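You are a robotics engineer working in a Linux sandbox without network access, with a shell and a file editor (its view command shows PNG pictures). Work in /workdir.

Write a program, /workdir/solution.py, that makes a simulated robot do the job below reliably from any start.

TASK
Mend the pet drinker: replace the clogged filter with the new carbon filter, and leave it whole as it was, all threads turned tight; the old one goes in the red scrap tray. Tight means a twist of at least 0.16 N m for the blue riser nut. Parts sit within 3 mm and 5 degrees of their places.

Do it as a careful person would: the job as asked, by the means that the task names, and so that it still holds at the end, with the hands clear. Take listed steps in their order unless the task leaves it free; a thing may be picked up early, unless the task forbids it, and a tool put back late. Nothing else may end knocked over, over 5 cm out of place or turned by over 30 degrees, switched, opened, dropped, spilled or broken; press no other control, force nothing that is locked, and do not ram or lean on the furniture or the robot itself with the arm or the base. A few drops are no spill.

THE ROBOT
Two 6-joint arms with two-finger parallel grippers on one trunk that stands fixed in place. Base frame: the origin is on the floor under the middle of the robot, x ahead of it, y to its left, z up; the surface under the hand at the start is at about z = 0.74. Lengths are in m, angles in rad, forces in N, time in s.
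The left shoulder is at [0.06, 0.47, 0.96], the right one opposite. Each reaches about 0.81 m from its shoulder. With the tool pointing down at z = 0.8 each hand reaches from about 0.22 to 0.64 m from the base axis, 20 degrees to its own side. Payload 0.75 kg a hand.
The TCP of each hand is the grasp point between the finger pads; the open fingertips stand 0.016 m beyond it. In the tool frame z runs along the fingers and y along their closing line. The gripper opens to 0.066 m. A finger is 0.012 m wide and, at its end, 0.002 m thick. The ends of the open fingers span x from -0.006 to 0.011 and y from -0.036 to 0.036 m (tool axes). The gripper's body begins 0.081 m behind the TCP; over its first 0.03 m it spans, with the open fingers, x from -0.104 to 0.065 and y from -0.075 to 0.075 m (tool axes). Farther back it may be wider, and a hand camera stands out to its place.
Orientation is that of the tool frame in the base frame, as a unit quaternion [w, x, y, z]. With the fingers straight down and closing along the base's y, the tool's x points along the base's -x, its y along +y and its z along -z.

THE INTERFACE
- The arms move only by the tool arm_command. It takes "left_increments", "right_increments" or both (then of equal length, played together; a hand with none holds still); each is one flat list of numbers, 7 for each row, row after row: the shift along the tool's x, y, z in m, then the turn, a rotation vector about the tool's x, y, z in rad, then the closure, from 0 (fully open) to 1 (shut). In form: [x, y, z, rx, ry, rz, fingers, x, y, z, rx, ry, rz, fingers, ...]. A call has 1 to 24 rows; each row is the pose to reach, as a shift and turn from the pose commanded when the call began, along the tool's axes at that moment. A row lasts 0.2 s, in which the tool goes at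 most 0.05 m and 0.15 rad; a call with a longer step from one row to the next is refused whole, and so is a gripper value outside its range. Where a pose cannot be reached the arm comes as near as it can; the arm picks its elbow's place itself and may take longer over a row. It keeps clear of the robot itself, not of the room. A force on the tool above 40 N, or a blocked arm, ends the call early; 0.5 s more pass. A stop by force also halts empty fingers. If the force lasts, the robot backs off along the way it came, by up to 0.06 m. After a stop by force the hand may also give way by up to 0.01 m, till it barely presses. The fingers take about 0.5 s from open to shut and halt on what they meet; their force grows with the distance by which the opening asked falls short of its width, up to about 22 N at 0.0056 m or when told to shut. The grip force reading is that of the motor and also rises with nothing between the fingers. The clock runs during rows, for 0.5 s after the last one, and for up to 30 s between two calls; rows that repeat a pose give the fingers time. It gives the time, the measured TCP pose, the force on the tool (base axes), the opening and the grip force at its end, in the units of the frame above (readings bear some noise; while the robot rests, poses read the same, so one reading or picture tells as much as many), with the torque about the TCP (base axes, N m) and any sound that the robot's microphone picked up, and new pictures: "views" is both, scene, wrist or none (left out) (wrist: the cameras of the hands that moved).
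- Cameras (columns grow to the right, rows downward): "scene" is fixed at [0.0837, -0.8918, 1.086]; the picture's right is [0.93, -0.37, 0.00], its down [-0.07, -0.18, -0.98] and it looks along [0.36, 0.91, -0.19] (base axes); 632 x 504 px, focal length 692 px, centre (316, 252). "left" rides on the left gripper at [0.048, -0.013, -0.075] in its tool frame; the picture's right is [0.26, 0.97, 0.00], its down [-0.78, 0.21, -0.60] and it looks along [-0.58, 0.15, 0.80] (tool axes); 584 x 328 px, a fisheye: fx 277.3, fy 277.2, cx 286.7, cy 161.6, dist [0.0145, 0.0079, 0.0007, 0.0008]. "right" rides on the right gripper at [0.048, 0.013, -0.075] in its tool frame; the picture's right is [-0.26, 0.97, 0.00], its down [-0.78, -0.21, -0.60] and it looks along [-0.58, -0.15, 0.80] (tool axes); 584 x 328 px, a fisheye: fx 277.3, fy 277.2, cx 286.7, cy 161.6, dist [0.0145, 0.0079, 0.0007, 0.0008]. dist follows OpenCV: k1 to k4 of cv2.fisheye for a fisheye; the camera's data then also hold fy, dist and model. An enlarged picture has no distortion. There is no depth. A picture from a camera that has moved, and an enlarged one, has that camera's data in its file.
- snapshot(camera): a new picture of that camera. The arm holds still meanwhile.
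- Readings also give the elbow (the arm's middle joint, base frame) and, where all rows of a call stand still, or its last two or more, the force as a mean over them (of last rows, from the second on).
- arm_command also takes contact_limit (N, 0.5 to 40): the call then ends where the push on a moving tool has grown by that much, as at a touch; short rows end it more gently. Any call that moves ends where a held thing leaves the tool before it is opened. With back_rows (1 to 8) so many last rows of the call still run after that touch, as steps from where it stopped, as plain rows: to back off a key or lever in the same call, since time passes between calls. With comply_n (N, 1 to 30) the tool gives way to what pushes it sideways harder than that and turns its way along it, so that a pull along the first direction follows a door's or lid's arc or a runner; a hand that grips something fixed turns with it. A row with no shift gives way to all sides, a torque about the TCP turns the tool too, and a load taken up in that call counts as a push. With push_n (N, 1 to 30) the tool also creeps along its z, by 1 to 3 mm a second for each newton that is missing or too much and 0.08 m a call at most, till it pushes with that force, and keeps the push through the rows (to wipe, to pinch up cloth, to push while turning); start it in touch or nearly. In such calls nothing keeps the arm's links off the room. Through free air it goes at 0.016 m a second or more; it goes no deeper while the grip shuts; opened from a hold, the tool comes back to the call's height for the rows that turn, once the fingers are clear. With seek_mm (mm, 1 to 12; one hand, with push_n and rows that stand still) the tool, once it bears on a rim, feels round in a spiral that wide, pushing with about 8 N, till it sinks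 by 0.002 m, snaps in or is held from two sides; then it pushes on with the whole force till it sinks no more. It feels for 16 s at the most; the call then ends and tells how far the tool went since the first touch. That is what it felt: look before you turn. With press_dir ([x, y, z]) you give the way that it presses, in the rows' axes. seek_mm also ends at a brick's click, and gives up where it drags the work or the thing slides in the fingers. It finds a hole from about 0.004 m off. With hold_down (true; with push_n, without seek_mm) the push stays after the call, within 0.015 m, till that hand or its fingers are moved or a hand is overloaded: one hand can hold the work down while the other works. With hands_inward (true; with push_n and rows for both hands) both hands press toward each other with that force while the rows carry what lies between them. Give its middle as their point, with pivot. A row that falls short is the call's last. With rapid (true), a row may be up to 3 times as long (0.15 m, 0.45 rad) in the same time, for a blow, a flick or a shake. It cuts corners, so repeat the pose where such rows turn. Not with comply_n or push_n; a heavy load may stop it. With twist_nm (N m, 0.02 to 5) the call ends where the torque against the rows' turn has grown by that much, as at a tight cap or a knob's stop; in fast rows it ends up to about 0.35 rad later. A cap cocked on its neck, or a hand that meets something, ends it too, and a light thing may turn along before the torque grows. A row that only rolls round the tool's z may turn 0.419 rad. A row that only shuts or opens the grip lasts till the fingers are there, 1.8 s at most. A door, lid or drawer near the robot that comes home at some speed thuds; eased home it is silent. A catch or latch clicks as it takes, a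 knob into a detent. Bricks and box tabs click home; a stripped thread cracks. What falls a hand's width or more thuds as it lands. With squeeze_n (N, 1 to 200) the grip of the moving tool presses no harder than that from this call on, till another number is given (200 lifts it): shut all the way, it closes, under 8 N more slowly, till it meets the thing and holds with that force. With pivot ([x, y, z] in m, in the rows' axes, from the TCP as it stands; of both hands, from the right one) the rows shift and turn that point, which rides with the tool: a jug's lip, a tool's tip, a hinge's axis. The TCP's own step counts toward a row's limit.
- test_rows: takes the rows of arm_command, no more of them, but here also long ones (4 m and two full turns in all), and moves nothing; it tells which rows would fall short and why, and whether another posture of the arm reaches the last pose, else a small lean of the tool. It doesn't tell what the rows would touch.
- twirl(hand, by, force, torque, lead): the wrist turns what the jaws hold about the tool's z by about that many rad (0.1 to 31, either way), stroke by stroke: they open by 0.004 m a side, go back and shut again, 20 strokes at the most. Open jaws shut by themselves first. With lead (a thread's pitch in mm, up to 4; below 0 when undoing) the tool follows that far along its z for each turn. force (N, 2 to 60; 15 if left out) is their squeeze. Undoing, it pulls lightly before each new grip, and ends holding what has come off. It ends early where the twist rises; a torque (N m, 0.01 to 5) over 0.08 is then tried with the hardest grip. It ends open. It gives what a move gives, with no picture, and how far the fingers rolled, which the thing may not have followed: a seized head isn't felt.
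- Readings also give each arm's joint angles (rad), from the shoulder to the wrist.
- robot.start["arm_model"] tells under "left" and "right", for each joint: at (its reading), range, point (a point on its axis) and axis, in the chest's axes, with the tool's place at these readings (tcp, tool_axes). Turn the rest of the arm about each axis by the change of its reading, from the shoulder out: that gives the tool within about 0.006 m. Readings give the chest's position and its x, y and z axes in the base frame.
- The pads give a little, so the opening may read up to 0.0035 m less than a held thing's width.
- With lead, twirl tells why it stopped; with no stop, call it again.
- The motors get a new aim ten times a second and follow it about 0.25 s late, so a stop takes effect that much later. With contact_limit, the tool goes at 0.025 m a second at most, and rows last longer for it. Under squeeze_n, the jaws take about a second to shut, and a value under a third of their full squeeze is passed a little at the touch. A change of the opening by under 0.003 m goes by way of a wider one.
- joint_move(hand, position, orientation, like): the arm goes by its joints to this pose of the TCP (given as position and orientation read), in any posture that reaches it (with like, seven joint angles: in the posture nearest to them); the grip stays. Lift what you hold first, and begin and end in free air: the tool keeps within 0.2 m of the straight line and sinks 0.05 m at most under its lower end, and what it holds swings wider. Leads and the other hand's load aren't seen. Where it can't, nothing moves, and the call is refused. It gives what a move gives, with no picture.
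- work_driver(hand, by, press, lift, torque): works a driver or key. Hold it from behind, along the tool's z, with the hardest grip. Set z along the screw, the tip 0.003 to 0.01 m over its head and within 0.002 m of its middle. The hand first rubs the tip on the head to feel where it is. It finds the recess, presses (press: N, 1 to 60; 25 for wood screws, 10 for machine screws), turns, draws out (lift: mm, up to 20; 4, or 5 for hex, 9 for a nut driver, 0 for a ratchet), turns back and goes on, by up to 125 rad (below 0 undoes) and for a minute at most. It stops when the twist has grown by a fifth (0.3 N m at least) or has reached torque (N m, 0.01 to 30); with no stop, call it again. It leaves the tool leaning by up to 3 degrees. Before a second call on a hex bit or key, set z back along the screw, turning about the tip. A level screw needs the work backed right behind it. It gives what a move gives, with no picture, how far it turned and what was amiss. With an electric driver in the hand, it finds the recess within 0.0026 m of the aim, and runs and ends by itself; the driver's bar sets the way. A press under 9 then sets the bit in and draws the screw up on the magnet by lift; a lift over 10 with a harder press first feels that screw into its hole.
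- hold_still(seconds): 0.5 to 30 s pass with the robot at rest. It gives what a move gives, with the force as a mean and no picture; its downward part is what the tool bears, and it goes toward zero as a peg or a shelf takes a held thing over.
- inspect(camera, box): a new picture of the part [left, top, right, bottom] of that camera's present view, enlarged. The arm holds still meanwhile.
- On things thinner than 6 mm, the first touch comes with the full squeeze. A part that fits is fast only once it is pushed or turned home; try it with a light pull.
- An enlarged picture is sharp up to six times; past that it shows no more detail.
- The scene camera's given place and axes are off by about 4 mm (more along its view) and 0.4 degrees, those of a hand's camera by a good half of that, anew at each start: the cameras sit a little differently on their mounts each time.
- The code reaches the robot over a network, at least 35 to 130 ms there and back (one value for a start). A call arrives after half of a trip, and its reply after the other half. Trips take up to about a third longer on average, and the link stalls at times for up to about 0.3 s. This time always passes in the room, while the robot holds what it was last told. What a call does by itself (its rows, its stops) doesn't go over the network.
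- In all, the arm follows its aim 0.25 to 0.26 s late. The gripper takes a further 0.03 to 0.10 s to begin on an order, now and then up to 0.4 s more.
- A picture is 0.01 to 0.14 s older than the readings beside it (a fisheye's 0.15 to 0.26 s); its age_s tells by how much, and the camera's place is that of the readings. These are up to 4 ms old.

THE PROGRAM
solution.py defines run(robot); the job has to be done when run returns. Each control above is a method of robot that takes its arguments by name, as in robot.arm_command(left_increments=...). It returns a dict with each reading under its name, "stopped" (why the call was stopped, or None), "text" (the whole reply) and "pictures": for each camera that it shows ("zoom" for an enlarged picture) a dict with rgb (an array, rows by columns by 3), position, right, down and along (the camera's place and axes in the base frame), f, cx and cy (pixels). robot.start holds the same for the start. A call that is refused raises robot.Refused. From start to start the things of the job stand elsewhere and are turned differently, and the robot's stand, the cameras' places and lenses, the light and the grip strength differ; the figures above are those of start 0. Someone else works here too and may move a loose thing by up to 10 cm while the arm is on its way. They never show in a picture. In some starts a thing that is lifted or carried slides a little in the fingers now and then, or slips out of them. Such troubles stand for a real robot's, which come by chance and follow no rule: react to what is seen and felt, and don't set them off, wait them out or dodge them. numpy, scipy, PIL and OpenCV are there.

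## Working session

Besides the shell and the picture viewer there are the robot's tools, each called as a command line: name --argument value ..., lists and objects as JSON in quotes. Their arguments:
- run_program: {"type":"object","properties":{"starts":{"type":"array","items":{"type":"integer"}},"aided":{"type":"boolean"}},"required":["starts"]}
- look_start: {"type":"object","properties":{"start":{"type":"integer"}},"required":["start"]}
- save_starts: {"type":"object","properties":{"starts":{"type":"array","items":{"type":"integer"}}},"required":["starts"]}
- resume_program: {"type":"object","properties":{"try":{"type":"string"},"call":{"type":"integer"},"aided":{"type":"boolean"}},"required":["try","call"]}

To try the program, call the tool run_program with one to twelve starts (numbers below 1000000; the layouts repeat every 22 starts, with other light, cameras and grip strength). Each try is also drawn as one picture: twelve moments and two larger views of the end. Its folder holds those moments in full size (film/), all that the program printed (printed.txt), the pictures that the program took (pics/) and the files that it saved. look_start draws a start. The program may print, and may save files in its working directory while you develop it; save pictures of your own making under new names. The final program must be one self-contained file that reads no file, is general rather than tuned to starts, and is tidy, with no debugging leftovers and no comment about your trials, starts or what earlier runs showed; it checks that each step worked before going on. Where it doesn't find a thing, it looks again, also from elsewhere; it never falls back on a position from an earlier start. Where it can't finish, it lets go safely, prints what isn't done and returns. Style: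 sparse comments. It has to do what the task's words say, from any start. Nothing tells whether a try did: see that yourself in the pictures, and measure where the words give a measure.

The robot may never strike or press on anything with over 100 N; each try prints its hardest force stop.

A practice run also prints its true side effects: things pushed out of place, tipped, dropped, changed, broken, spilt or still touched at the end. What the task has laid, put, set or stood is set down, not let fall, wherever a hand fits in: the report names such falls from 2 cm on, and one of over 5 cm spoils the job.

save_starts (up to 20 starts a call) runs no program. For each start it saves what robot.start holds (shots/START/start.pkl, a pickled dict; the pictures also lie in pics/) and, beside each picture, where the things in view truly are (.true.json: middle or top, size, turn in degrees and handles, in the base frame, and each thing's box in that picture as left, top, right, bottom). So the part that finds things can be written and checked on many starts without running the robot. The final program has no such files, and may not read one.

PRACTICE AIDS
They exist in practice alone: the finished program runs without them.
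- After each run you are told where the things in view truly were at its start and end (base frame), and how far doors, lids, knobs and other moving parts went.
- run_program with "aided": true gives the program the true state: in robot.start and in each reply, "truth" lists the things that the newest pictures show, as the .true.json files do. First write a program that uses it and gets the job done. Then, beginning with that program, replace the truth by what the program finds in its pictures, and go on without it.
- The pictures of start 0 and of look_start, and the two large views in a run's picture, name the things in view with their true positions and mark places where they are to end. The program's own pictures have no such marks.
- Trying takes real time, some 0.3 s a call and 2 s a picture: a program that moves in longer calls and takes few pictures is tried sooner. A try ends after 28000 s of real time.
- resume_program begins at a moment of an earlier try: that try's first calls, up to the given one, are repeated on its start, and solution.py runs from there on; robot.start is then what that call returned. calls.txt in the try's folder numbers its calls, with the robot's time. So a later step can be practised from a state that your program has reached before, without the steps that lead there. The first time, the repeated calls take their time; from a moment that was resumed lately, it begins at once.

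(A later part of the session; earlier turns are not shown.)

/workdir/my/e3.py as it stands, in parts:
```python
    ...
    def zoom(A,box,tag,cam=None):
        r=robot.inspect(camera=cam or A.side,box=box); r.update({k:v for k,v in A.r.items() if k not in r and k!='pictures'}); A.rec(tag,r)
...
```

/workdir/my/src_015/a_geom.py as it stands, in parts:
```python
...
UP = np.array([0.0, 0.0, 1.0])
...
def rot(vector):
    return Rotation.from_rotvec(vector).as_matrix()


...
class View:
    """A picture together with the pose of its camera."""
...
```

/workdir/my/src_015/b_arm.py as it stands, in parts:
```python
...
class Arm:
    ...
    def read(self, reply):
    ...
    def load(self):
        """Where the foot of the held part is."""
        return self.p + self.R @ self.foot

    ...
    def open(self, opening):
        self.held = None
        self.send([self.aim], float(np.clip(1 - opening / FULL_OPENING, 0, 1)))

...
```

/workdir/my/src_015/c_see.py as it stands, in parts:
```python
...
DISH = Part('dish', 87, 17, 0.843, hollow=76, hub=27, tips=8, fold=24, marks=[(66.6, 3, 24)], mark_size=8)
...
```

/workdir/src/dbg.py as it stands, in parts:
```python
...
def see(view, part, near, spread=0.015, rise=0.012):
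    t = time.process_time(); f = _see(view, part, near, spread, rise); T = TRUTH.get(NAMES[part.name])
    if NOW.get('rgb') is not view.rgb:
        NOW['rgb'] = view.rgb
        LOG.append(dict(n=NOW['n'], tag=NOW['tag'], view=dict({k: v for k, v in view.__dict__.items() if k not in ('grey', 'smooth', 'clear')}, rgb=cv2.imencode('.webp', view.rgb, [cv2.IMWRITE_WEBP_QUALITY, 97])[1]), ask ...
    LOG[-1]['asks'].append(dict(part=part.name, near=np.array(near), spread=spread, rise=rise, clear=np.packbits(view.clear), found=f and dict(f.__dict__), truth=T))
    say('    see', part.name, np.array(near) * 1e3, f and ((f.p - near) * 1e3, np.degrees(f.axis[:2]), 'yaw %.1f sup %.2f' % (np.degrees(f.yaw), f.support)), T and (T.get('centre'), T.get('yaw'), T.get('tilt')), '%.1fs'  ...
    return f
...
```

run_program --starts '[2,4,7,8,10,11,13,14,15,18,20,21]' --aided true

```text
start 2: the program ran to its end; ended at 864 s after 534 calls; force stops 0; side effects: none; picture: runs/015_start2/film.png
truly, at the start (base frame, m): carbon filter middle [0.296, -0.009, 0.76], turned 158.0 degrees; white drinking dish middle [0.43, 0.102, 0.851], turned -90.0 degrees; green leaf spout middle [0.43, 0.102, 0.88], turned -90.0 degrees; orange spout cap middle [0.43, 0.102, 0.896], turned -90.0 degrees; clogged filter middle [0.43, 0.102, 0.818], turned -90.0 degrees; drinker scrap top [0.475, -0.208, 0.753], turned -90.0 degrees; red scrap tray middle [0.475, -0.208, 0.764], turned -90.0 degrees; pet drinker tank middle [0.43, 0.102, 0.822], turned -90.0 degrees; grey drinker board middle [0.4, 0.102, 0.744], turned -90.0 degrees; pet drinker leaflet middle [0.69, 0.102, 0.873], turned -90.0 degrees
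truly, at the end (base frame, m): carbon filter middle [0.43, 0.1, 0.818], turned 149.0 degrees; white drinking dish middle [0.43, 0.1, 0.851], turned -94.0 degrees; green leaf spout middle [0.43, 0.101, 0.88], turned -91.0 degrees; orange spout cap middle [0.43, 0.101, 0.896], turned -92.0 degrees; clogged filter middle [0.475, -0.209, 0.764], turned -110.0 degrees; drinker scrap top [0.475, -0.208, 0.753], turned -90.0 degrees; red scrap tray middle [0.475, -0.208, 0.764], turned -90.0 degrees; pet drinker tank middle [0.43, 0.101, 0.822], turned -90.0 degrees; grey drinker board middle [0.4, 0.102, 0.744], turned -90.0 degrees
the leaf does not go on the riser: trying again
the leaf does not go on the riser: trying again
The drinker is mended.

start 4: the program ran to its end; ended at 442 s after 229 calls; force stops 0; side effects: none; picture: runs/015_start4/film.png
truly, at the start (base frame, m): carbon filter middle [0.254, -0.113, 0.76], turned 135.0 degrees; steel hair sieve middle [0.43, 0.052, 0.832], turned -90.0 degrees; white drinking dish middle [0.43, 0.052, 0.851], turned -90.0 degrees; green leaf spout middle [0.43, 0.052, 0.88], turned -90.0 degrees; blue riser nut middle [0.43, 0.052, 0.866], turned -90.0 degrees; orange spout cap middle [0.43, 0.052, 0.896], turned -90.0 degrees; clogged filter middle [0.43, 0.052, 0.818], turned -90.0 degrees; drinker scrap top [0.475, -0.258, 0.753], turned -90.0 degrees; pet drinker tank middle [0.43, 0.052, 0.822], turned -90.0 degrees; red scrap tray middle [0.475, -0.258, 0.764], turned -90.0 degrees; grey drinker board middle [0.4, 0.052, 0.744], turned -90.0 degrees; pet drinker leaflet middle [0.69, 0.052, 0.873], turned -90.0 degrees
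truly, at the end (base frame, m): carbon filter middle [0.254, -0.113, 0.76], turned 135.0 degrees; steel hair sieve middle [0.301, 0.248, 0.76], turned -89.0 degrees; white drinking dish middle [0.47, 0.262, 0.757], turned -89.0 degrees; green leaf spout middle [0.387, 0.395, 0.756], turned -92.0 degrees; orange spout cap middle [0.322, 0.38, 0.757], turned -91.0 degrees; clogged filter middle [0.283, 0.104, 0.76], turned -88.0 degrees; drinker scrap top [0.475, -0.258, 0.753], turned -90.0 degrees; red scrap tray middle [0.475, -0.258, 0.764], turned -90.0 degrees; pet drinker tank middle [0.428, 0.053, 0.822], turned -88.0 degrees; grey drinker board middle [0.4, 0.052, 0.744], turned -90.0 degrees
Not finished, as the clogged filter is nowhere to be seen. Not done: scrap the clogged filter, fit the new filter, fit the sieve, fit the dish, fit the nut, fit the leaf, fit the cap.

start 7: the program ran to its end; ended at 268 s after 154 calls; force stops 1, the hardest at 48 N; side effects: drinker tank was pushed out of place; drinker dish is still touched; picture: runs/015_start7/film.png
truly, at the start (base frame, m): carbon filter middle [0.317, -0.092, 0.76], turned 91.0 degrees; steel hair sieve middle [0.43, 0.052, 0.832], turned -90.0 degrees; white drinking dish middle [0.43, 0.052, 0.851], turned -90.0 degrees; green leaf spout middle [0.43, 0.052, 0.88], turned -90.0 degrees; blue riser nut middle [0.43, 0.052, 0.866], turned -90.0 degrees; orange spout cap middle [0.43, 0.052, 0.896], turned -90.0 degrees; drinker scrap top [0.475, -0.258, 0.753], turned -90.0 degrees; pet drinker tank middle [0.43, 0.052, 0.822], turned -90.0 degrees; red scrap tray middle [0.475, -0.258, 0.764], turned -90.0 degrees; grey drinker board middle [0.4, 0.052, 0.744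], turned -90.0 degrees; pet drinker leaflet middle [0.69, 0.052, 0.873], turned -90.0 degrees
truly, at the end (base frame, m): carbon filter middle [0.317, -0.092, 0.76], turned 91.0 degrees; steel hair sieve middle [0.414, 0.117, 0.832], turned -17.0 degrees; white drinking dish middle [0.292, 0.415, 0.953], turned -17.0 degrees; green leaf spout middle [0.322, 0.38, 0.756], turned -85.0 degrees; blue riser nut middle [0.47, 0.394, 0.755], turned -73.0 degrees; orange spout cap middle [0.322, 0.381, 0.771], turned -86.0 degrees; drinker scrap top [0.475, -0.258, 0.753], turned -90.0 degrees; red scrap tray middle [0.475, -0.258, 0.764], turned -90.0 degrees; pet drinker tank middle [0.414, 0.116, 0.822], turned -19.0 degrees; grey drinker board middle [0.4, 0.052, 0.744], turned -90.0 degrees
the cap is not where it was put: trying again
the leaf is not seen on the riser: trying again
Not finished, as there is no room for the dish. Not done: remove the dish, remove the sieve, remove the clogged filter, scrap the clogged filter, fit the new filter, fit the sieve, fit the dish, fit the nut, fit the leaf, fit the cap.

start 8: the program ran to its end; ended at 746 s after 437 calls; force stops 0; side effects: none; picture: runs/015_start8/film.png
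truly, at the start (base frame, m): carbon filter middle [0.388, -0.009, 0.76], turned 175.0 degrees; steel hair sieve middle [0.48, 0.152, 0.832], turned -90.0 degrees; white drinking dish middle [0.48, 0.152, 0.851], turned -90.0 degrees; green leaf spout middle [0.48, 0.152, 0.88], turned -90.0 degrees; orange spout cap middle [0.48, 0.152, 0.896], turned -90.0 degrees; clogged filter middle [0.48, 0.152, 0.818], turned -90.0 degrees; drinker scrap top [0.525, -0.158, 0.753], turned -90.0 degrees; red scrap tray middle [0.525, -0.158, 0.764], turned -90.0 degrees; pet drinker tank middle [0.48, 0.152, 0.822], turned -90.0 degrees; grey drinker board middle [0.45, 0.152, 0.744], turned -90.0 degrees
truly, at the end (base frame, m): carbon filter middle [0.481, 0.151, 0.818], turned 139.0 degrees; white drinking dish middle [0.481, 0.152, 0.851], turned -98.0 degrees; green leaf spout middle [0.48, 0.152, 0.88], turned -96.0 degrees; orange spout cap middle [0.48, 0.151, 0.896], turned -89.0 degrees; clogged filter middle [0.523, -0.155, 0.764], turned -120.0 degrees; drinker scrap top [0.525, -0.158, 0.753], turned -90.0 degrees; pet drinker tank middle [0.48, 0.151, 0.822], turned -97.0 degrees; grey drinker board middle [0.45, 0.152, 0.744], turned -90.0 degrees; red scrap tray middle [0.525, -0.158, 0.764], turned -90.0 degrees
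the dish sticks on the riser: trying again
The drinker is mended.

start 10: the program ran to its end; ended at 365 s after 206 calls; force stops 0; side effects: none; picture: runs/015_start10/film.png
truly, at the start (base frame, m): carbon filter middle [0.342, -0.12, 0.76], turned 16.0 degrees; white drinking dish middle [0.48, 0.102, 0.851], turned -90.0 degrees; green leaf spout middle [0.48, 0.102, 0.88], turned -90.0 degrees; orange spout cap middle [0.48, 0.102, 0.896], turned -90.0 degrees; clogged filter middle [0.48, 0.102, 0.818], turned -90.0 degrees; drinker scrap top [0.525, -0.208, 0.753], turned -90.0 degrees; pet drinker tank middle [0.48, 0.102, 0.822], turned -90.0 degrees; grey drinker board middle [0.45, 0.102, 0.744], turned -90.0 degrees; red scrap tray middle [0.525, -0.208, 0.764], turned -90.0 degrees; pet drinker leaflet middle [0.74, 0.102, 0.873], turned -90.0 degrees
truly, at the end (base frame, m): carbon filter middle [0.342, -0.12, 0.76], turned 16.0 degrees; steel hair sieve middle [0.355, 0.3, 0.76], turned -84.0 degrees; white drinking dish middle [0.527, 0.313, 0.757], turned -84.0 degrees; green leaf spout middle [0.438, 0.444, 0.756], turned -89.0 degrees; orange spout cap middle [0.373, 0.433, 0.757], turned -87.0 degrees; clogged filter middle [0.475, 0.107, 0.818], turned -86.0 degrees; drinker scrap top [0.525, -0.208, 0.753], turned -90.0 degrees; red scrap tray middle [0.525, -0.208, 0.764], turned -90.0 degrees; pet drinker tank middle [0.475, 0.106, 0.822], turned -86.0 degrees; grey drinker board middle [0.45, 0.102, 0.744], turned -90.0 degrees
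Not finished, as the clogged filter is nowhere to be seen. Not done: remove the clogged filter, scrap the clogged filter, fit the new filter, fit the sieve, fit the dish, fit the nut, fit the leaf, fit the cap.

start 11: the program ran to its end; ended at 366 s after 193 calls; force stops 0; side effects: none; picture: runs/015_start11/film.png
truly, at the start (base frame, m): carbon filter middle [0.27, -0.082, 0.76], turned -171.0 degrees; steel hair sieve middle [0.43, 0.102, 0.832], turned -90.0 degrees; white drinking dish middle [0.43, 0.102, 0.851], turned -90.0 degrees; green leaf spout middle [0.43, 0.102, 0.88], turned -90.0 degrees; blue riser nut middle [0.43, 0.102, 0.866], turned -90.0 degrees; orange spout cap middle [0.43, 0.102, 0.896], turned -90.0 degrees; clogged filter middle [0.43, 0.102, 0.818], turned -90.0 degrees; drinker scrap top [0.475, -0.208, 0.753], turned -90.0 degrees; pet drinker tank middle [0.43, 0.102, 0.822], turned -90.0 degrees; grey drinker board middle [0.4, 0.102, 0.744], turned -90.0 degrees; red scrap tray middle [0.475, -0.208, 0.764], turned -90.0 degrees; pet drinker leaflet middle [0.69, 0.102, 0.873], turned -90.0 degrees
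truly, at the end (base frame, m): carbon filter middle [0.27, -0.082, 0.76], turned -171.0 degrees; steel hair sieve middle [0.301, 0.299, 0.76], turned -89.0 degrees; white drinking dish middle [0.471, 0.312, 0.757], turned -88.0 degrees; green leaf spout middle [0.388, 0.444, 0.756], turned -91.0 degrees; blue riser nut middle [0.47, 0.445, 0.755], turned 25.0 degrees; orange spout cap middle [0.32, 0.432, 0.757], turned -91.0 degrees; clogged filter middle [0.428, 0.102, 0.818], turned -88.0 degrees; drinker scrap top [0.475, -0.208, 0.753], turned -90.0 degrees; red scrap tray middle [0.475, -0.208, 0.764], turned -90.0 degrees; pet drinker tank middle [0.428, 0.101, 0.822], turned -88.0 degrees; grey drinker board middle [0.4, 0.102, 0.744], turned -90.0 degrees
Not finished, as the clogged filter is nowhere to be seen. Not done: remove the clogged filter, scrap the clogged filter, fit the new filter, fit the sieve, fit the dish, fit the nut, fit the leaf, fit the cap.

start 13: the program ran to its end; ended at 382 s after 202 calls; force stops 0; side effects: none; picture: runs/015_start13/film.png
truly, at the start (base frame, m): carbon filter middle [0.384, 0.005, 0.76], turned -95.0 degrees; steel hair sieve middle [0.53, 0.152, 0.832], turned -90.0 degrees; white drinking dish middle [0.53, 0.152, 0.851], turned -90.0 degrees; green leaf spout middle [0.53, 0.152, 0.88], turned -90.0 degrees; orange spout cap middle [0.53, 0.152, 0.896], turned -90.0 degrees; clogged filter middle [0.53, 0.152, 0.818], turned -90.0 degrees; drinker scrap top [0.575, -0.158, 0.753], turned -90.0 degrees; pet drinker tank middle [0.53, 0.152, 0.822], turned -90.0 degrees; grey drinker board middle [0.5, 0.152, 0.744], turned -90.0 degrees; red scrap tray middle [0.575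, -0.158, 0.764], turned -90.0 degrees
truly, at the end (base frame, m): carbon filter middle [0.417, -0.066, 0.76], turned -95.0 degrees; steel hair sieve middle [0.403, 0.35, 0.76], turned -88.0 degrees; white drinking dish middle [0.574, 0.363, 0.757], turned -86.0 degrees; green leaf spout middle [0.492, 0.496, 0.756], turned -89.0 degrees; blue riser nut middle [0.573, 0.499, 0.755], turned 31.0 degrees; orange spout cap middle [0.423, 0.484, 0.757], turned -88.0 degrees; clogged filter middle [0.524, 0.156, 0.818], turned -89.0 degrees; drinker scrap top [0.575, -0.158, 0.753], turned -90.0 degrees; pet drinker tank middle [0.524, 0.155, 0.822], turned -89.0 degrees; grey drinker board middle [0.5, 0.152, 0.744], turned -90.0 degrees; red scrap tray middle [0.575, -0.158, 0.764], turned -90.0 degrees
Not finished, as the clogged filter is nowhere to be seen. Not done: remove the clogged filter, scrap the clogged filter, fit the new filter, fit the sieve, fit the dish, fit the nut, fit the leaf, fit the cap.

start 14: the program ran to its end; ended at 1286 s after 462 calls; force stops 0; side effects: none; picture: runs/015_start14/film.png
truly, at the start (base frame, m): carbon filter middle [0.365, -0.045, 0.76], turned -118.0 degrees; white drinking dish middle [0.48, 0.202, 0.851], turned -90.0 degrees; green leaf spout middle [0.48, 0.202, 0.88], turned -90.0 degrees; orange spout cap middle [0.48, 0.202, 0.896], turned -90.0 degrees; clogged filter middle [0.48, 0.202, 0.818], turned -90.0 degrees; drinker scrap top [0.525, -0.108, 0.753], turned -90.0 degrees; pet drinker tank middle [0.48, 0.202, 0.822], turned -90.0 degrees; red scrap tray middle [0.525, -0.108, 0.764], turned -90.0 degrees; grey drinker board middle [0.45, 0.202, 0.744], turned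 -90.0 degrees
truly, at the end (base frame, m): carbon filter middle [0.365, -0.045, 0.76], turned -118.0 degrees; steel hair sieve middle [0.352, 0.399, 0.76], turned -91.0 degrees; white drinking dish middle [0.524, 0.411, 0.757], turned -91.0 degrees; green leaf spout middle [0.435, 0.541, 0.756], turned -91.0 degrees; orange spout cap middle [0.373, 0.531, 0.757], turned -89.0 degrees; clogged filter middle [0.34, 0.102, 0.76], turned -92.0 degrees; drinker scrap top [0.525, -0.108, 0.753], turned -90.0 degrees; pet drinker tank middle [0.48, 0.202, 0.822], turned -90.0 degrees; grey drinker board middle [0.45, 0.202, 0.744], turned -90.0 degrees; red scrap tray middle [0.525, -0.108, 0.764], turned -90.0 degrees
the clogged filter does not keep its place: trying again
the clogged filter does not keep its place: trying again
the clogged filter does not keep its place: trying again
the clogged filter does not keep its place: trying again
the clogged filter does not keep its place: trying again
the clogged filter does not keep its place: trying again
the clogged filter does not keep its place: trying again
the clogged filter does not keep its place: trying again
Not finished, as the clogged filter gave trouble too often. Not done: scrap the clogged filter, fit the new filter, fit the sieve, fit the dish, fit the nut, fit the leaf, fit the cap.

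start 15: the program ran to its end; ended at 738 s after 440 calls; force stops 0; side effects: none; picture: runs/015_start15/film.png
truly, at the start (base frame, m): carbon filter middle [0.312, -0.067, 0.76], turned 104.0 degrees; steel hair sieve middle [0.43, 0.052, 0.832], turned -90.0 degrees; white drinking dish middle [0.43, 0.052, 0.851], turned -90.0 degrees; green leaf spout middle [0.43, 0.052, 0.88], turned -90.0 degrees; blue riser nut middle [0.43, 0.052, 0.866], turned -90.0 degrees; orange spout cap middle [0.43, 0.052, 0.896], turned -90.0 degrees; drinker scrap top [0.475, -0.258, 0.753], turned -90.0 degrees; pet drinker tank middle [0.43, 0.052, 0.822], turned -90.0 degrees; grey drinker board middle [0.4, 0.052, 0.744], turned -90.0 degrees; red scrap tray middle [0.475, -0.258, 0.764], turned -90.0 degrees; pet drinker leaflet middle [0.69, 0.052, 0.873], turned -90.0 degrees
truly, at the end (base frame, m): carbon filter middle [0.429, 0.055, 0.818], turned 91.0 degrees; steel hair sieve middle [0.429, 0.055, 0.832], turned -91.0 degrees; white drinking dish middle [0.429, 0.054, 0.851], turned -91.0 degrees; green leaf spout middle [0.428, 0.054, 0.88], turned -91.0 degrees; blue riser nut middle [0.428, 0.054, 0.866], turned -6.0 degrees; orange spout cap middle [0.428, 0.054, 0.896], turned -91.0 degrees; clogged filter middle [0.469, -0.258, 0.764], turned -92.0 degrees; drinker scrap top [0.475, -0.258, 0.753], turned -90.0 degrees; red scrap tray middle [0.475, -0.258, 0.764], turned -90.0 degrees; pet drinker tank middle [0.428, 0.054, 0.822], turned -91.0 degrees; grey drinker board middle [0.4, 0.052, 0.744], turned -90.0 degrees
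the clogged filter has to be reached in another way: trying again
The drinker is mended.

start 18: the program ran to its end; ended at 328 s after 175 calls; force stops 0; side effects: none; picture: runs/015_start18/film.png
truly, at the start (base frame, m): carbon filter middle [0.442, 0.003, 0.76], turned -23.0 degrees; steel hair sieve middle [0.43, 0.152, 0.832], turned -90.0 degrees; white drinking dish middle [0.43, 0.152, 0.851], turned -90.0 degrees; green leaf spout middle [0.43, 0.152, 0.88], turned -90.0 degrees; blue riser nut middle [0.43, 0.152, 0.866], turned -90.0 degrees; orange spout cap middle [0.43, 0.152, 0.896], turned -90.0 degrees; drinker scrap top [0.475, -0.158, 0.753], turned -90.0 degrees; red scrap tray middle [0.475, -0.158, 0.764], turned -90.0 degrees; pet drinker tank middle [0.43, 0.152, 0.822], turned -90.0 degrees; grey drinker board middle [0.4, 0.152, 0.744], turned -90.0 degrees; pet drinker leaflet middle [0.69, 0.152, 0.873], turned -90.0 degrees
truly, at the end (base frame, m): carbon filter middle [0.442, 0.003, 0.76], turned -23.0 degrees; steel hair sieve middle [0.42, 0.161, 0.832], turned -89.0 degrees; white drinking dish middle [0.42, 0.16, 0.852], turned -89.0 degrees; green leaf spout middle [0.391, 0.496, 0.756], turned -89.0 degrees; orange spout cap middle [0.323, 0.483, 0.757], turned -88.0 degrees; drinker scrap top [0.475, -0.158, 0.753], turned -90.0 degrees; pet drinker tank middle [0.42, 0.161, 0.822], turned -89.0 degrees; grey drinker board middle [0.4, 0.152, 0.744], turned -90.0 degrees; red scrap tray middle [0.475, -0.158, 0.764], turned -90.0 degrees
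the dish slipped out of the fingers: trying again
Not finished, as the tank is nowhere to be seen. Not done: remove the dish, remove the sieve, remove the clogged filter, scrap the clogged filter, fit the new filter, fit the sieve, fit the dish, fit the nut, fit the leaf, fit the cap.

start 20: the program ran to its end; ended at 668 s after 411 calls; force stops 0; side effects: none; picture: runs/015_start20/film.png
truly, at the start (base frame, m): carbon filter middle [0.3, -0.049, 0.76], turned 84.0 degrees; steel hair sieve middle [0.43, 0.052, 0.832], turned -90.0 degrees; white drinking dish middle [0.43, 0.052, 0.851], turned -90.0 degrees; green leaf spout middle [0.43, 0.052, 0.88], turned -90.0 degrees; blue riser nut middle [0.43, 0.052, 0.866], turned -90.0 degrees; orange spout cap middle [0.43, 0.052, 0.896], turned -90.0 degrees; drinker scrap top [0.475, -0.258, 0.753], turned -90.0 degrees; pet drinker tank middle [0.43, 0.052, 0.822], turned -90.0 degrees; grey drinker board middle [0.4, 0.052, 0.744], turned -90.0 degrees; red scrap tray middle [0.475, -0.258, 0.764], turned -90.0 degrees; pet drinker leaflet middle [0.69, 0.052, 0.873], turned -90.0 degrees
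truly, at the end (base frame, m): carbon filter middle [0.429, 0.053, 0.818], turned 93.0 degrees; steel hair sieve middle [0.43, 0.053, 0.832], turned -89.0 degrees; white drinking dish middle [0.429, 0.053, 0.851], turned -90.0 degrees; green leaf spout middle [0.429, 0.054, 0.88], turned -96.0 degrees; orange spout cap middle [0.429, 0.053, 0.896], turned -90.0 degrees; clogged filter middle [0.474, -0.252, 0.764], turned -108.0 degrees; drinker scrap top [0.475, -0.258, 0.753], turned -90.0 degrees; red scrap tray middle [0.475, -0.258, 0.764], turned -90.0 degrees; pet drinker tank middle [0.429, 0.053, 0.822], turned -89.0 degrees; grey drinker board middle [0.4, 0.052, 0.744], turned -90.0 degrees
The drinker is mended.

start 21: the program ran to its end; ended at 104 s after 71 calls; force stops 9, the hardest at 48 N; side effects: drinker bud is still touched; picture: runs/015_start21/film.png
truly, at the start (base frame, m): carbon filter middle [0.325, -0.109, 0.76], turned -55.0 degrees; white drinking dish middle [0.48, 0.102, 0.851], turned -90.0 degrees; green leaf spout middle [0.48, 0.102, 0.88], turned -90.0 degrees; orange spout cap middle [0.48, 0.102, 0.896], turned -90.0 degrees; drinker scrap top [0.525, -0.208, 0.753], turned -90.0 degrees; pet drinker tank middle [0.48, 0.102, 0.822], turned -90.0 degrees; grey drinker board middle [0.45, 0.102, 0.744], turned -90.0 degrees; red scrap tray middle [0.525, -0.208, 0.764], turned -90.0 degrees
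truly, at the end (base frame, m): carbon filter middle [0.325, -0.109, 0.76], turned -55.0 degrees; white drinking dish middle [0.48, 0.102, 0.851], turned -90.0 degrees; green leaf spout middle [0.48, 0.101, 0.88], turned -94.0 degrees; orange spout cap middle [0.297, 0.418, 0.949], turned -90.0 degrees; clogged filter middle [0.48, 0.102, 0.818], turned -90.0 degrees; drinker scrap top [0.525, -0.208, 0.753], turned -90.0 degrees; red scrap tray middle [0.525, -0.208, 0.764], turned -90.0 degrees; pet drinker tank middle [0.48, 0.102, 0.822], turned -90.0 degrees; grey drinker board middle [0.45, 0.102, 0.744], turned -90.0 degrees
the left hand met something: trying again
the left hand met something: trying again
the left hand met something: trying again
the left hand met something: trying again
the left hand met something: trying again
the left hand met something: trying again
the left hand met something: trying again
the left hand met something: trying again
Not finished, as the cap gave trouble too often. Not done: remove the cap, remove the leaf, remove the nut, remove the dish, remove the sieve, remove the clogged filter, scrap the clogged filter, fit the new filter, fit the sieve, fit the dish, fit the nut, fit the leaf, fit the cap.
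```

```bash
cd /workdir && sed -n 1,110p runs/015_start21/trace.txt | cut -c1-220
```

```text
  0    0 survey
  0    0     see dish [330.7 126.8 843. ] (array([155.9, -14.5,  -1.1]), array([ 0.2, -3.1]), 'yaw 13.4 sup 1.00') ([0.48, 0.102, 0.851], -90.0, 0) 0.1s
  1    4       . r 17 [ 299.  -415.9  970.4] j7 0.21 op 65.9 F [2.0, 0.9, 0.0] Tz -0.09
  2    6       . r 6 [ 299.7 -419.9  967. ] j7 0.19 op 65.9 F [-1.9, 0.4, -1.1] Tz -0.08
  3    9       . l 11 [487.4  98.  934.7] j7 0.72 op 66.1 F [4.1, -3.8, 0.1] Tz -0.01
  5    9     see dish [487.2 102.  843. ] (array([-10.1,  11.3, -13.5]), array([ 2.9, -1.8]), 'yaw 13.5 sup 1.00') ([0.48, 0.102, 0.851], -90.0, 0) 0.1s
  6   11       . l 6 [483.  113.  935.3] j7 0.70 op 66.1 F [-5.8, 4.2, -0.8] Tz -0.01
  7   11     see dish [482.4 110.1 843. ] None ([0.48, 0.102, 0.851], -90.0, 0) 0.1s
  8   13       . l 6 [483.6 108.3 918.1] j7 0.71 op 66.1 F [-5.1, 4.0, -0.8] Tz -0.04
  9   13     see dish [482.4 110.1 843. ] None ([0.48, 0.102, 0.851], -90.0, 0) 0.2s
 10   15       . l 6 [482.  109.7 914.3] j7 0.71 op 66.1 F [5.6, -4.9, 0.7] Tz 0.05
 10   15   search new filter [0.382, -0.07]
 11   20       . l 18 [295.2 421.3 958. ] j7 0.27 op 66.1 F [2.3, -1.2, -0.3] Tz 0.04
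 12   24       . r 18 [344.  -74.1 945.1] j7 0.95 op 65.9 F [-2.7, -4.0, -1.2] Tz 0.04
 13   24     see new filter [382.4 -69.9 749. ] (array([-55.1, -38.2,  -4.1]), array([-1.5,  0. ]), 'yaw 1.3 sup 1.00') ([0.325, -0.109, 0.76], -55.0, 0) 0.4s
 13   24   search tray [0.482, -0.19]
 14   27       . r 11 [ 442.2 -187.7  948.2] j7 0.63 op 65.9 F [-0.9, 0.3, -0.8] Tz -0.03
 15   27     see tray [ 482.4 -189.9  749. ] (array([ 43.1, -20.1,   0.8]), array([0., 0.]), 'yaw 43.1 sup 1.00') ([0.525, -0.208, 0.764], -90.0, 0) 0.3s
 15   27   over right new filter 0.0
 16   31       . r 15 [ 330.9 -111.3  817.9] j7 0.94 op 65.9 F [-0.1, -0.3, 0.3] Tz 0.02
 18   31     see new filter [ 327.3 -108.1  749. ] (array([-0.3, -1.7, -1.7]), array([-1. ,  0.1]), 'yaw 2.8 sup 1.00') ([0.325, -0.109, 0.76], -55.0, 0) 0.2s
 18   31 remove cap
 18   31   over_tank
 19   36       . r 17 [ 299.5 -418.   969.7] j7 0.20 op 65.9 F [-0.1, 1.0, -1.7] Tz 0.0
 20   40       . l 18 [485.7 106.7 920.2] j7 0.72 op 66.1 F [0.4, 0.5, 0.8] Tz -0.03
 21   40     see dish [482.4 110.1 843. ] (array([ 4.2, -4.4, 11. ]), array([-1.5,  1.5]), 'yaw 13.6 sup 1.00') ([0.48, 0.102, 0.851], -90.0, 0) 0.2s
 21   40     see cap [486.7 105.6 893. ] (array([-1.4,  1.4,  5.7]), array([-0. ,  0.1]), 'yaw -4.7 sup 1.00') ([0.48, 0.102, 0.896], -90.0, 0) 0.1s
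 21   40   grip left cap [0.487, 0.106, 0.899] 
 22   42       . l 3 [483.2 108.6 905.4] j7 0.71 op 40.9 F [-1.7, 1.0, -0.7] Tz 0.03
 23   43       . l 3 [487.2 105.6 903.1] j7 0.71 op 40.9 F [-5.4, 5.2, -1.0] Tz 0.0
 24   44       . l 1 [487.5 105.5 902.9] j7 0.71 op 21.2 F [-4.6, 2.8, 1.4] Tz 0.05
 25   45       . l 4 [487.5 105.5 903. ] j7 0.71 op 21.2 F [-2.2, 0.7, -6.2] Tz 0.04
 26   46    !! None heard: pop
 26   46       . l 3 [487.  105.  914.3] j7 0.71 op 20.7 F [-0.6, -0.4, -0.2] Tz -0.03
 26   46   park left
 26   46   set_down left [0.374, 0.442, 0.749] 
 27   51       . l 19 [373.4 439.  797.9] j7 0.19 op 20.7 F [2.4, -0.1, -2.0] Tz 0.08
 28   51     see cap [372.7 438.7 793.7] (array([0.7, 0.1, 2.8]), array([-0.,  0.]), 'yaw 28.6 sup 1.00') ([0.373, 0.438, 0.791], -90.0, 2) 0.2s
 29   53       . l 5 [373.6 441.2 766.4] j7 0.25 op 20.7 F [-15.2, 1.9, 30.6] Tz -0.07
 30   54    !! stopped in row 2 (left hand): the force on the tool passed its limit at 46 N (the readings are from after the stop); the commanded pose is now the measured one 
 30   54       . l 2 [373.3 440.9 766.6] j7 0.25 op 20.7 F [-0.3, 0.2, 6.7] Tz 0.0
 30   54   TROUBLE in set_down the left hand met something
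 30   54   TROUBLE in park the left hand met something
 30   54 TROUBLE in remove the left hand met something
 30   54 free_hand
 31   55       . l 4 [374.1 441.9 785.2] j7 0.24 op 20.7 F [0.3, -0.6, -2.9] Tz 0.01
 31   55   park left 0.0
 31   55   set_down left [0.374, 0.442, 0.749] 
 32   57       . l 6 [372.2 441.3 790.2] j7 0.22 op 20.7 F [1.6, -0.5, -2.2] Tz 0.0
 33   57     see cap [372.  441.5 788.7] (array([ 0.2, -0.1, -0.3]), array([-0.,  0.]), 'yaw 22.3 sup 1.00') ([0.371, 0.44, 0.783], -90.0, 2) 0.3s
 34   59       . l 4 [372.1 442.3 766.9] j7 0.24 op 20.7 F [-11.6, 1.0, 31.2] Tz -0.12
 35   60    !! stopped in row 2 (left hand): the force on the tool passed its limit at 45 N (the readings are from after the stop); the commanded pose is now the measured one 
 35   60       . l 2 [371.9 442.1 767. ] j7 0.25 op 20.7 F [-0.6, 0.5, 6.4] Tz -0.01
 35   60   TROUBLE in set_down the left hand met something
 35   60   TROUBLE in park the left hand met something
 35   60 TROUBLE in free_hand the left hand met something
 35   60 free_hand
 36   61       . l 4 [371.6 442.7 784.2] j7 0.24 op 20.7 F [0.1, -0.6, -2.8] Tz -0.02
 36   61   park left 0.0
 36   61   set_down left [0.374, 0.442, 0.749] 
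 37   63       . l 6 [374.  440.9 790.7] j7 0.23 op 20.7 F [-0.5, -0.5, -1.5] Tz 0.0
 38   63     see cap [374.2 441.  789. ] (array([-0.2, -0. ,  0.3]), array([-0.,  0.]), 'yaw 24.3 sup 1.00') ([0.373, 0.44, 0.784], -90.0, 3) 0.2s
 39   64       . l 4 [372.9 441.7 766.6] j7 0.24 op 20.7 F [-7.6, 0.0, 31.4] Tz -0.11
 40   66    !! stopped in row 2 (left hand): the force on the tool passed its limit at 43 N (the readings are from after the stop); the commanded pose is now the measured one 
 40   66       . l 2 [372.7 441.5 766.6] j7 0.24 op 20.7 F [-0.9, 0.0, 6.1] Tz 0.05
 40   66   TROUBLE in set_down the left hand met something
 40   66   TROUBLE in park the left hand met something
 40   66 TROUBLE in free_hand the left hand met something
 40   66 free_hand
 41   67       . l 4 [373.3 441.4 785.4] j7 0.22 op 20.7 F [-0.1, 0.1, -2.0] Tz 0.01
 41   67   park left 0.0
 41   67   set_down left [0.374, 0.442, 0.749] 
 42   69       . l 6 [374.1 442.4 791.2] j7 0.24 op 20.7 F [0.3, 0.3, -2.4] Tz -0.07
 43   69     see cap [374.1 442.5 789.7] (array([ 0.2,  0. , -0.2]), array([-0.,  0.]), 'yaw 13.8 sup 1.00') ([0.373, 0.441, 0.784], -89.0, 3) 0.2s
 44   70       . l 4 [373.2 442.2 766.5] j7 0.25 op 20.7 F [-8.1, 2.2, 29.1] Tz -0.04
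 45   71    !! stopped in row 2 (left hand): the force on the tool passed its limit at 48 N (the readings are from after the stop); the commanded pose is now the measured one 
 45   71       . l 2 [373.  441.9 766.6] j7 0.24 op 20.7 F [-0.3, 0.2, 5.1] Tz 0.05
 45   71   TROUBLE in set_down the left hand met something
 45   71   TROUBLE in park the left hand met something
 45   71 TROUBLE in free_hand the left hand met something
 45   71 free_hand
 46   73       . l 4 [373.  442.7 787. ] j7 0.23 op 20.7 F [-0.2, 0.6, -1.8] Tz 0.0
 46   73   park left 0.0
 46   73   set_down left [0.374, 0.442, 0.749] 
 47   74       . l 6 [373.4 442.5 789.8] j7 0.23 op 20.7 F [0.2, 0.8, -1.8] Tz -0.02
 48   74     see cap [373.6 442.7 788.1] (array([-0., -0., -0.]), array([-0.,  0.]), 'yaw 16.1 sup 1.00') ([0.372, 0.442, 0.783], -89.0, 3) 0.2s
 49   76       . l 4 [372.7 442.6 766.7] j7 0.25 op 20.7 F [-8.1, 0.4, 26.8] Tz -0.08
 50   77    !! stopped in row 2 (left hand): the force on the tool passed its limit at 42 N (the readings are from after the stop); the commanded pose is now the measured one 
 50   77       . l 2 [372.6 442.4 766.8] j7 0.24 op 20.7 F [-0.9, -0.2, 6.4] Tz 0.0
 50   77   TROUBLE in set_down the left hand met something
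 50   77   TROUBLE in park the left hand met something
 50   77 TROUBLE in free_hand the left hand met something
 50   77 free_hand
 51   79       . l 4 [372.9 442.6 786.3] j7 0.23 op 20.7 F [0.1, -0.5, -3.3] Tz 0.01
 51   79   park left 0.0
 51   79   set_down left [0.374, 0.442, 0.749] 
 52   80       . l 6 [372.5 442.7 790. ] j7 0.23 op 20.7 F [3.0, -0.9, -1.8] Tz 0.0
 53   80     see cap [372.6 442.8 788.3] (array([ 0.,  0., -0.]), array([-0.,  0.]), 'yaw 13.6 sup 1.00') ([0.371, 0.442, 0.783], -90.0, 3) 0.2s
 54   82       . l 4 [372.5 442.3 766.7] j7 0.25 op 20.7 F [-14.9, 1.5, 28.2] Tz -0.13
 55   83    !! stopped in row 2 (left hand): the force on the tool passed its limit at 41 N (the readings are from after the stop); the commanded pose is now the measured one 
 55   83       . l 2 [372.2 442.1 766.8] j7 0.25 op 20.7 F [-1.0, -0.2, 6.0] Tz -0.01
 55   83   TROUBLE in set_down the left hand met something
 55   83   TROUBLE in park the left hand met something
 55   83 TROUBLE in free_hand the left hand met something
 55   83 free_hand
 56   84       . l 4 [371.7 442.8 785.9] j7 0.24 op 20.7 F [-0.3, 0.6, -2.2] Tz 0.02
 56   84   park left 0.0
 56   84   set_down left [0.374, 0.442, 0.749] 
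 57   86       . l 6 [374.  440.5 791.4] j7 0.23 op 20.7 F [-0.1, 1.0, -0.8] Tz -0.08
 58   86     see cap [374.1 440.7 789.7] (array([ 0.1,  0. , -0.2]), array([-0.,  0.]), 'yaw 10.7 sup 1.00') ([0.373, 0.44, 0.784], -89.0, 3) 0.2s
```

```bash
cd /workdir && cat my/off.py my/miss.py my/again.py; grep -c . runs/015_*/trace.txt; grep -h "None (" runs/015_*/trace.txt | awk '{print $4,$5}' | sort | uniq -c | sort -rn | head -30
```

```text
import pickle,re,sys,os
for f in ('a_geom','b_arm','c_see'): exec(open('/workdir/src/%s.py'%f).read())
np.set_printoptions(precision=2,suppress=True,linewidth=200)
PARTS={p.name:p for p in (CAP,LEAF,NUT,DISH,SIEVE,OLD,NEW,TANK,TRAY)}
def mk(e,ask):
    v=View.__new__(View); v.__dict__.update(e['view']); v.rgb=cv2.imdecode(v.rgb,1); v.grey=cv2.cvtColor(v.rgb,cv2.COLOR_RGB2GRAY).astype(np.float32)
    v.smooth=cv2.GaussianBlur(v.rgb.astype(np.float32),(0,0),.7); v.clear=np.unpackbits(ask['clear'])[:v.grey.size].reshape(v.grey.shape).copy()
    return v
def asks(pattern,test=lambda e,a:True):
    import glob
    for r in sorted(glob.glob('/workdir/runs/%s/log.pkl'%pattern)):
        for e in pickle.load(open(r,'rb')):
            for a in e['asks']:
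                if test(e,a): a['run']=r.split('/')[-2]; a['n']=e['n']; a['tag']=e['tag']; yield mk(e,a),PARTS[a['part']],a
def draw(v,part,s,text=''):
    im=v.rgb.copy(); im[v.clear==0]=im[v.clear==0]*.6+np.array([60,0,60])
    if s:
        x=np.r_[s.p,rotvec(rot(np.cross(UP,s.axis)))[:2],s.yaw]
        pts=np.concatenate([circle(*r) for r in part.marks]) if part.marks else part.rings.reshape(-1,3)
        for u in v.project(placed(pts,x)): cv2.circle(im,(int(u[0]*16),int(u[1]*16)),20,(255,0,0),-1,16,4)
    cv2.putText(im,text,(3,20),0,.7,(255,255,0),2); return im
def save(ims,cols,name='my/a.png',scale=1):
    from PIL import Image
    ims=[cv2.resize(i,None,fx=scale,fy=scale,interpolation=cv2.INTER_AREA) for i in ims]
    h=max(i.shape[0] for i in ims); w=max(i.shape[1] for i in ims)
    out=np.zeros((h*((len(ims)-1)//cols+1),w*cols,3),np.uint8)
    for k,i in enumerate(ims): out[k//cols*h:k//cols*h+i.shape[0],k%cols*w:k%cols*w+i.shape[1]]=i
    Image.fromarray(out).save(name)
def ortho(v,c,z,half,res):
    g=np.arange(-half,half,res); X,Y=np.meshgrid(g,-g)
    uv=v.project(np.dstack([X+c[0],Y+c[1],np.full_like(X,z)])).astype(np.float32)
    return cv2.remap(v.rgb,uv[...,0],uv[...,1],cv2.INTER_CUBIC)
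exec(open('/workdir/my/off.py').read())
pat,cond,cols,scale=sys.argv[1],sys.argv[2],int(sys.argv[3]),float(sys.argv[4])
ims=[]
for v,part,a in asks(pat,lambda e,a:eval(cond,dict(e=e,a=a,part=a['part'],n=e['n'],miss=a['found'] is None,np=np))):
    f=see(v,part,a['near'],a['spread'],a['rise'])
    c=[s for s in (see_marks if part.marks else see_outline)(v,part,a['near'],a['spread']) if s]
    s=f or (max(c,key=lambda s:s.support) if c else Sighting(np.r_[a['near'],0,0,0],0))
    print(a['run'],a['n'],a['part'],bool(f),(s.p-a['near'])*1e3,'tilt %.1f sup %.2f'%(s.tilt,s.support))
    ims.append(draw(v,part,s,'%s %d %s'%(a['run'][9:],a['n'],'ok' if f else 'MISS')))
save(ims[:int(sys.argv[5]) if len(sys.argv)>5 else 12],cols,scale=scale)
exec(open('/workdir/my/off.py').read())
import time
pat,cond=sys.argv[1],sys.argv[2]
for v,part,a in asks(pat,lambda e,a:eval(cond,dict(e=e,a=a,part=a['part'],n=e['n'],miss=a['found'] is None,np=np))):
    t=time.process_time(); f=see(v,part,a['near'],a['spread'],a['rise']); o=a['found']
    print(a['run'][4:],a['n'],a['part'],o and '%.2f t%.1f'%(o['support'],o['tilt']),'->',f and '%.2f t%.1f'%(f.support,f.tilt),f and o and np.round((f.p-o['p'])*1e3,1),'%.1fs'%(time.process_time()-t))
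runs/015_start10/trace.txt:287
runs/015_start11/trace.txt:274
runs/015_start13/trace.txt:284
runs/015_start14/trace.txt:707
runs/015_start15/trace.txt:597
runs/015_start18/trace.txt:228
runs/015_start2/trace.txt:719
runs/015_start20/trace.txt:557
runs/015_start21/trace.txt:141
runs/015_start4/trace.txt:322
runs/015_start7/trace.txt:223
runs/015_start8/trace.txt:592
    237 clogged filter
      8 leaf [434.3
      6 tray [
      4 tank [532.1
      4 tank [412.1
      4 tank [282.1
      4 new filter
      3 tank [
      2 tank [429.8
      2 dish [482.4
      1 sieve [306.2
      1 leaf [534.
      1 leaf [414.
      1 leaf [284.
      1 leaf [
      1 cap [327.6
```

```bash
cd /workdir && python3 my/miss.py '015_start21' 'part=="dish"' 3 0.8
```

```text
015_start21 0 dish True [155.89 -14.5   -1.04] tilt 3.1 sup 1.00
015_start21 5 dish True [-10.13  11.32 -13.49] tilt 3.4 sup 1.00
015_start21 7 dish False [0. 0. 0.] tilt 0.0 sup 0.00
015_start21 9 dish False [0. 0. 0.] tilt 0.0 sup 0.00
015_start21 21 dish True [ 4.24 -4.43 10.99] tilt 2.1 sup 1.00
```

View /workdir/my/a.png

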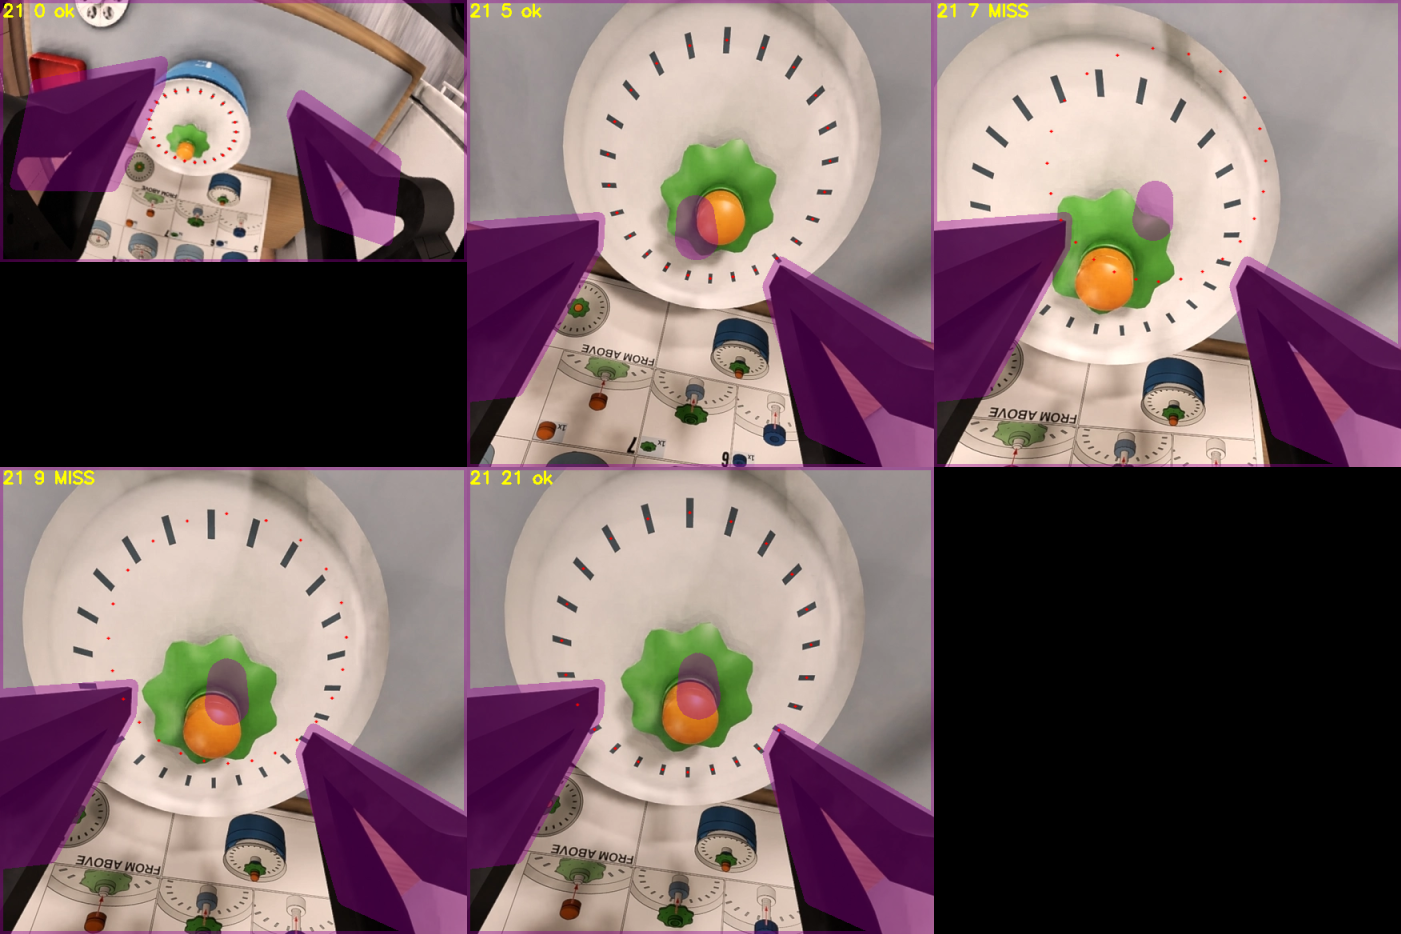

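```bash
cd /workdir && ls runs/015_start21/pics | head -12; cat runs/015_start21/pics/00[45]*.json | head -80 | tr -d '\n ' ; echo; head -12 runs/015_start21/calls.txt | cut -c1-250; sed -n 1,16p runs/015_start7/trace.txt | cut -c1-200
```

```text
000_left.json
000_left.png
000_right.json
000_right.png
000_scene.json
000_scene.png
005_zoom.json
005_zoom.png
006_zoom.json
006_zoom.png
009_zoom.json
009_zoom.png
{"position":[0.4425,0.0806,1.0108],"right":[-0.2569,0.964,0.0684],"down":[0.7869,0.1675,0.594],"along":[0.5612,0.2064,-0.8015],"f":466.8,"cx":283.5,"cy":386.9,"age_s":0.214}
1 4.2 s arm_command
2 5.9 s arm_command
3 8.7 s arm_command
4 8.8 s inspect
5 9.4 s inspect
6 11.3 s arm_command
7 11.4 s inspect
8 13.3 s arm_command
9 13.3 s inspect
10 15.3 s arm_command
11 19.6 s arm_command
12 23.8 s arm_command
  0    0 survey
  0    0     see dish [276.2  86.6 843. ] (array([180.6, -29.5,   2.4]), array([-4.9, -1.8]), 'yaw 1.3 sup 1.00') ([0.43, 0.052, 0.851], -90.0, 0) 0.2s
  1    4       . r 16 [ 299.2 -418.8  969.8] j7 0.19 op 66.1 F [2.2, 1.2, 0.2] Tz -0.03
  2    6       . r 6 [ 299.5 -420.2  967.3] j7 0.21 op 66.1 F [-2.2, -1.0, -0.2] Tz 0.04
  3   10       . l 17 [435.   49.1 932.3] j7 0.87 op 66.0 F [-0.4, 2.0, 1.7] Tz 0.07
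  5   10     see dish [436.4  49.7 843. ] (array([-3. , -1.6,  1.9]), array([ 0.3, -0.7]), 'yaw 0.6 sup 1.00') ([0.43, 0.052, 0.851], -90.0, 0) 0.2s
  5   10   search new filter [0.334, -0.133]
  6   15       . l 20 [300.4 420.  963. ] j7 0.25 op 66.0 F [1.8, -1.1, -1.0] Tz 0.03
  7   19       . r 16 [ 292.9 -137.   947.3] j7 0.96 op 66.1 F [-1.0, -3.0, 0.5] Tz 0.02
  8   19     see new filter [ 334.  -133.2  749. ] (array([-25.2,  49.9,   2.9]), array([ 2.3, -1.5]), 'yaw -28.3 sup 1.00') ([0.317, -0.092, 0.76], 91.0, 0) 0.4s
  8   19   search tray [0.434, -0.253]
  9   22       . r 11 [ 393.9 -252.2  950. ] j7 0.58 op 66.1 F [-3.5, -2.7, 0.0] Tz -0.05
 10   22     see tray [ 434.  -253.2  749. ] (array([36.1,  4.9,  0.5]), array([ 0.1, -0.1]), 'yaw -45.1 sup 0.96') ([0.475, -0.258, 0.764], -90.0, 0) 0.6s
 10   22   over right new filter 0.0
 11   26       . r 12 [310.5 -81.7 818.2] j7 1.70 op 66.1 F [-0.1, 0.8, 0.7] Tz 0.01
 13   26     see new filter [308.8 -83.3 749. ] (array([ 4.6, -4.1,  1.7]), array([ 1.1, -2. ]), 'yaw -30.1 sup 1.00') ([0.317, -0.092, 0.76], 91.0, 0) 0.3s
```

```bash
cd /workdir && cat > my/true_cam.py <<'E'
exec(open('/workdir/my/off.py').read())
import json,glob
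from PIL import Image
run=sys.argv[1]; tank=np.array([float(sys.argv[2]),float(sys.argv[3]),DISH.seat])
for f in sorted(glob.glob('runs/%s/pics/*zoom.json'%run)+glob.glob('runs/%s/pics/000_left.json'%run))[:int(sys.argv[4])]:
    d=json.load(open(f)); d['rgb']=np.array(Image.open(f[:-4]+'png').convert('RGB')); v=View(d)
    best=None
    for dz in (0,-.012,.012):
        s=see(v,DISH,tank+UP*dz,.06,.05)
        if s: break
    print(f[-13:],np.array(d['position'])*1e3,d['age_s'], s and ((s.p-tank)*1e3,np.degrees(s.axis[:2]),round(np.degrees(s.yaw),1)))
    if s:
        fix=rot(np.cross(s.axis,UP)); print('      true cam - read cam',(fix@(v.t-s.p)+tank-v.t)*1e3)
E
python3 my/true_cam.py 015_start21 .48 .102 11
```

```text
000_left.json [ 284.7  113.1 1110. ] 0.211 (array([ 6.56, 10.29, -0.98]), array([ 0.23, -3.06]), np.float64(13.4))
      true cam - read cam [-7.62  4.   -0.25]
005_zoom.json [ 442.5   80.6 1010.8] 0.214 (array([ -8.98,  22.67, -19.23]), array([ 4.35, -6.11]), np.float64(13.7))
      true cam - read cam [-5.27 -2.64 20.16]
006_zoom.json [ 442.6   80.6 1010.8] 0.208 (array([-0.86, 14.58, -9.04]), array([ 2.93, -4.75]), np.float64(13.6))
      true cam - read cam [-8.22  0.09  9.31]
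009_zoom.json [ 439.6   95.3 1011.9] 0.214 (array([19.64, -6.9 , 22.43]), array([-1.77, -0.37]), np.float64(13.5))
      true cam - read cam [-15.07   7.86 -20.65]
011_zoom.json [441.3  89.6 995.2] 0.189 (array([6.77, 5.71, 3.18]), array([ 1.05, -2.87]), np.float64(13.5))
      true cam - read cam [-9.5   1.77 -3.32]
016_zoom.json [ 296.8  -60.7 1019.1] 0.251 None
019_zoom.json [ 395.7 -175.6 1023. ] 0.224 None
021_zoom.json [282.9 -98.4 891.4] 0.252 None
022_zoom.json [282.9 -98.5 891.3] 0.227 None
026_zoom.json [443.   87.4 997.2] 0.206 (array([4.64, 8.06, 0.44]), array([ 1.55, -3.4 ]), np.float64(13.6))
      true cam - read cam [-8.81  1.06 -0.55]
035_zoom.json [330.6 422.1 874.7] 0.197 None
```

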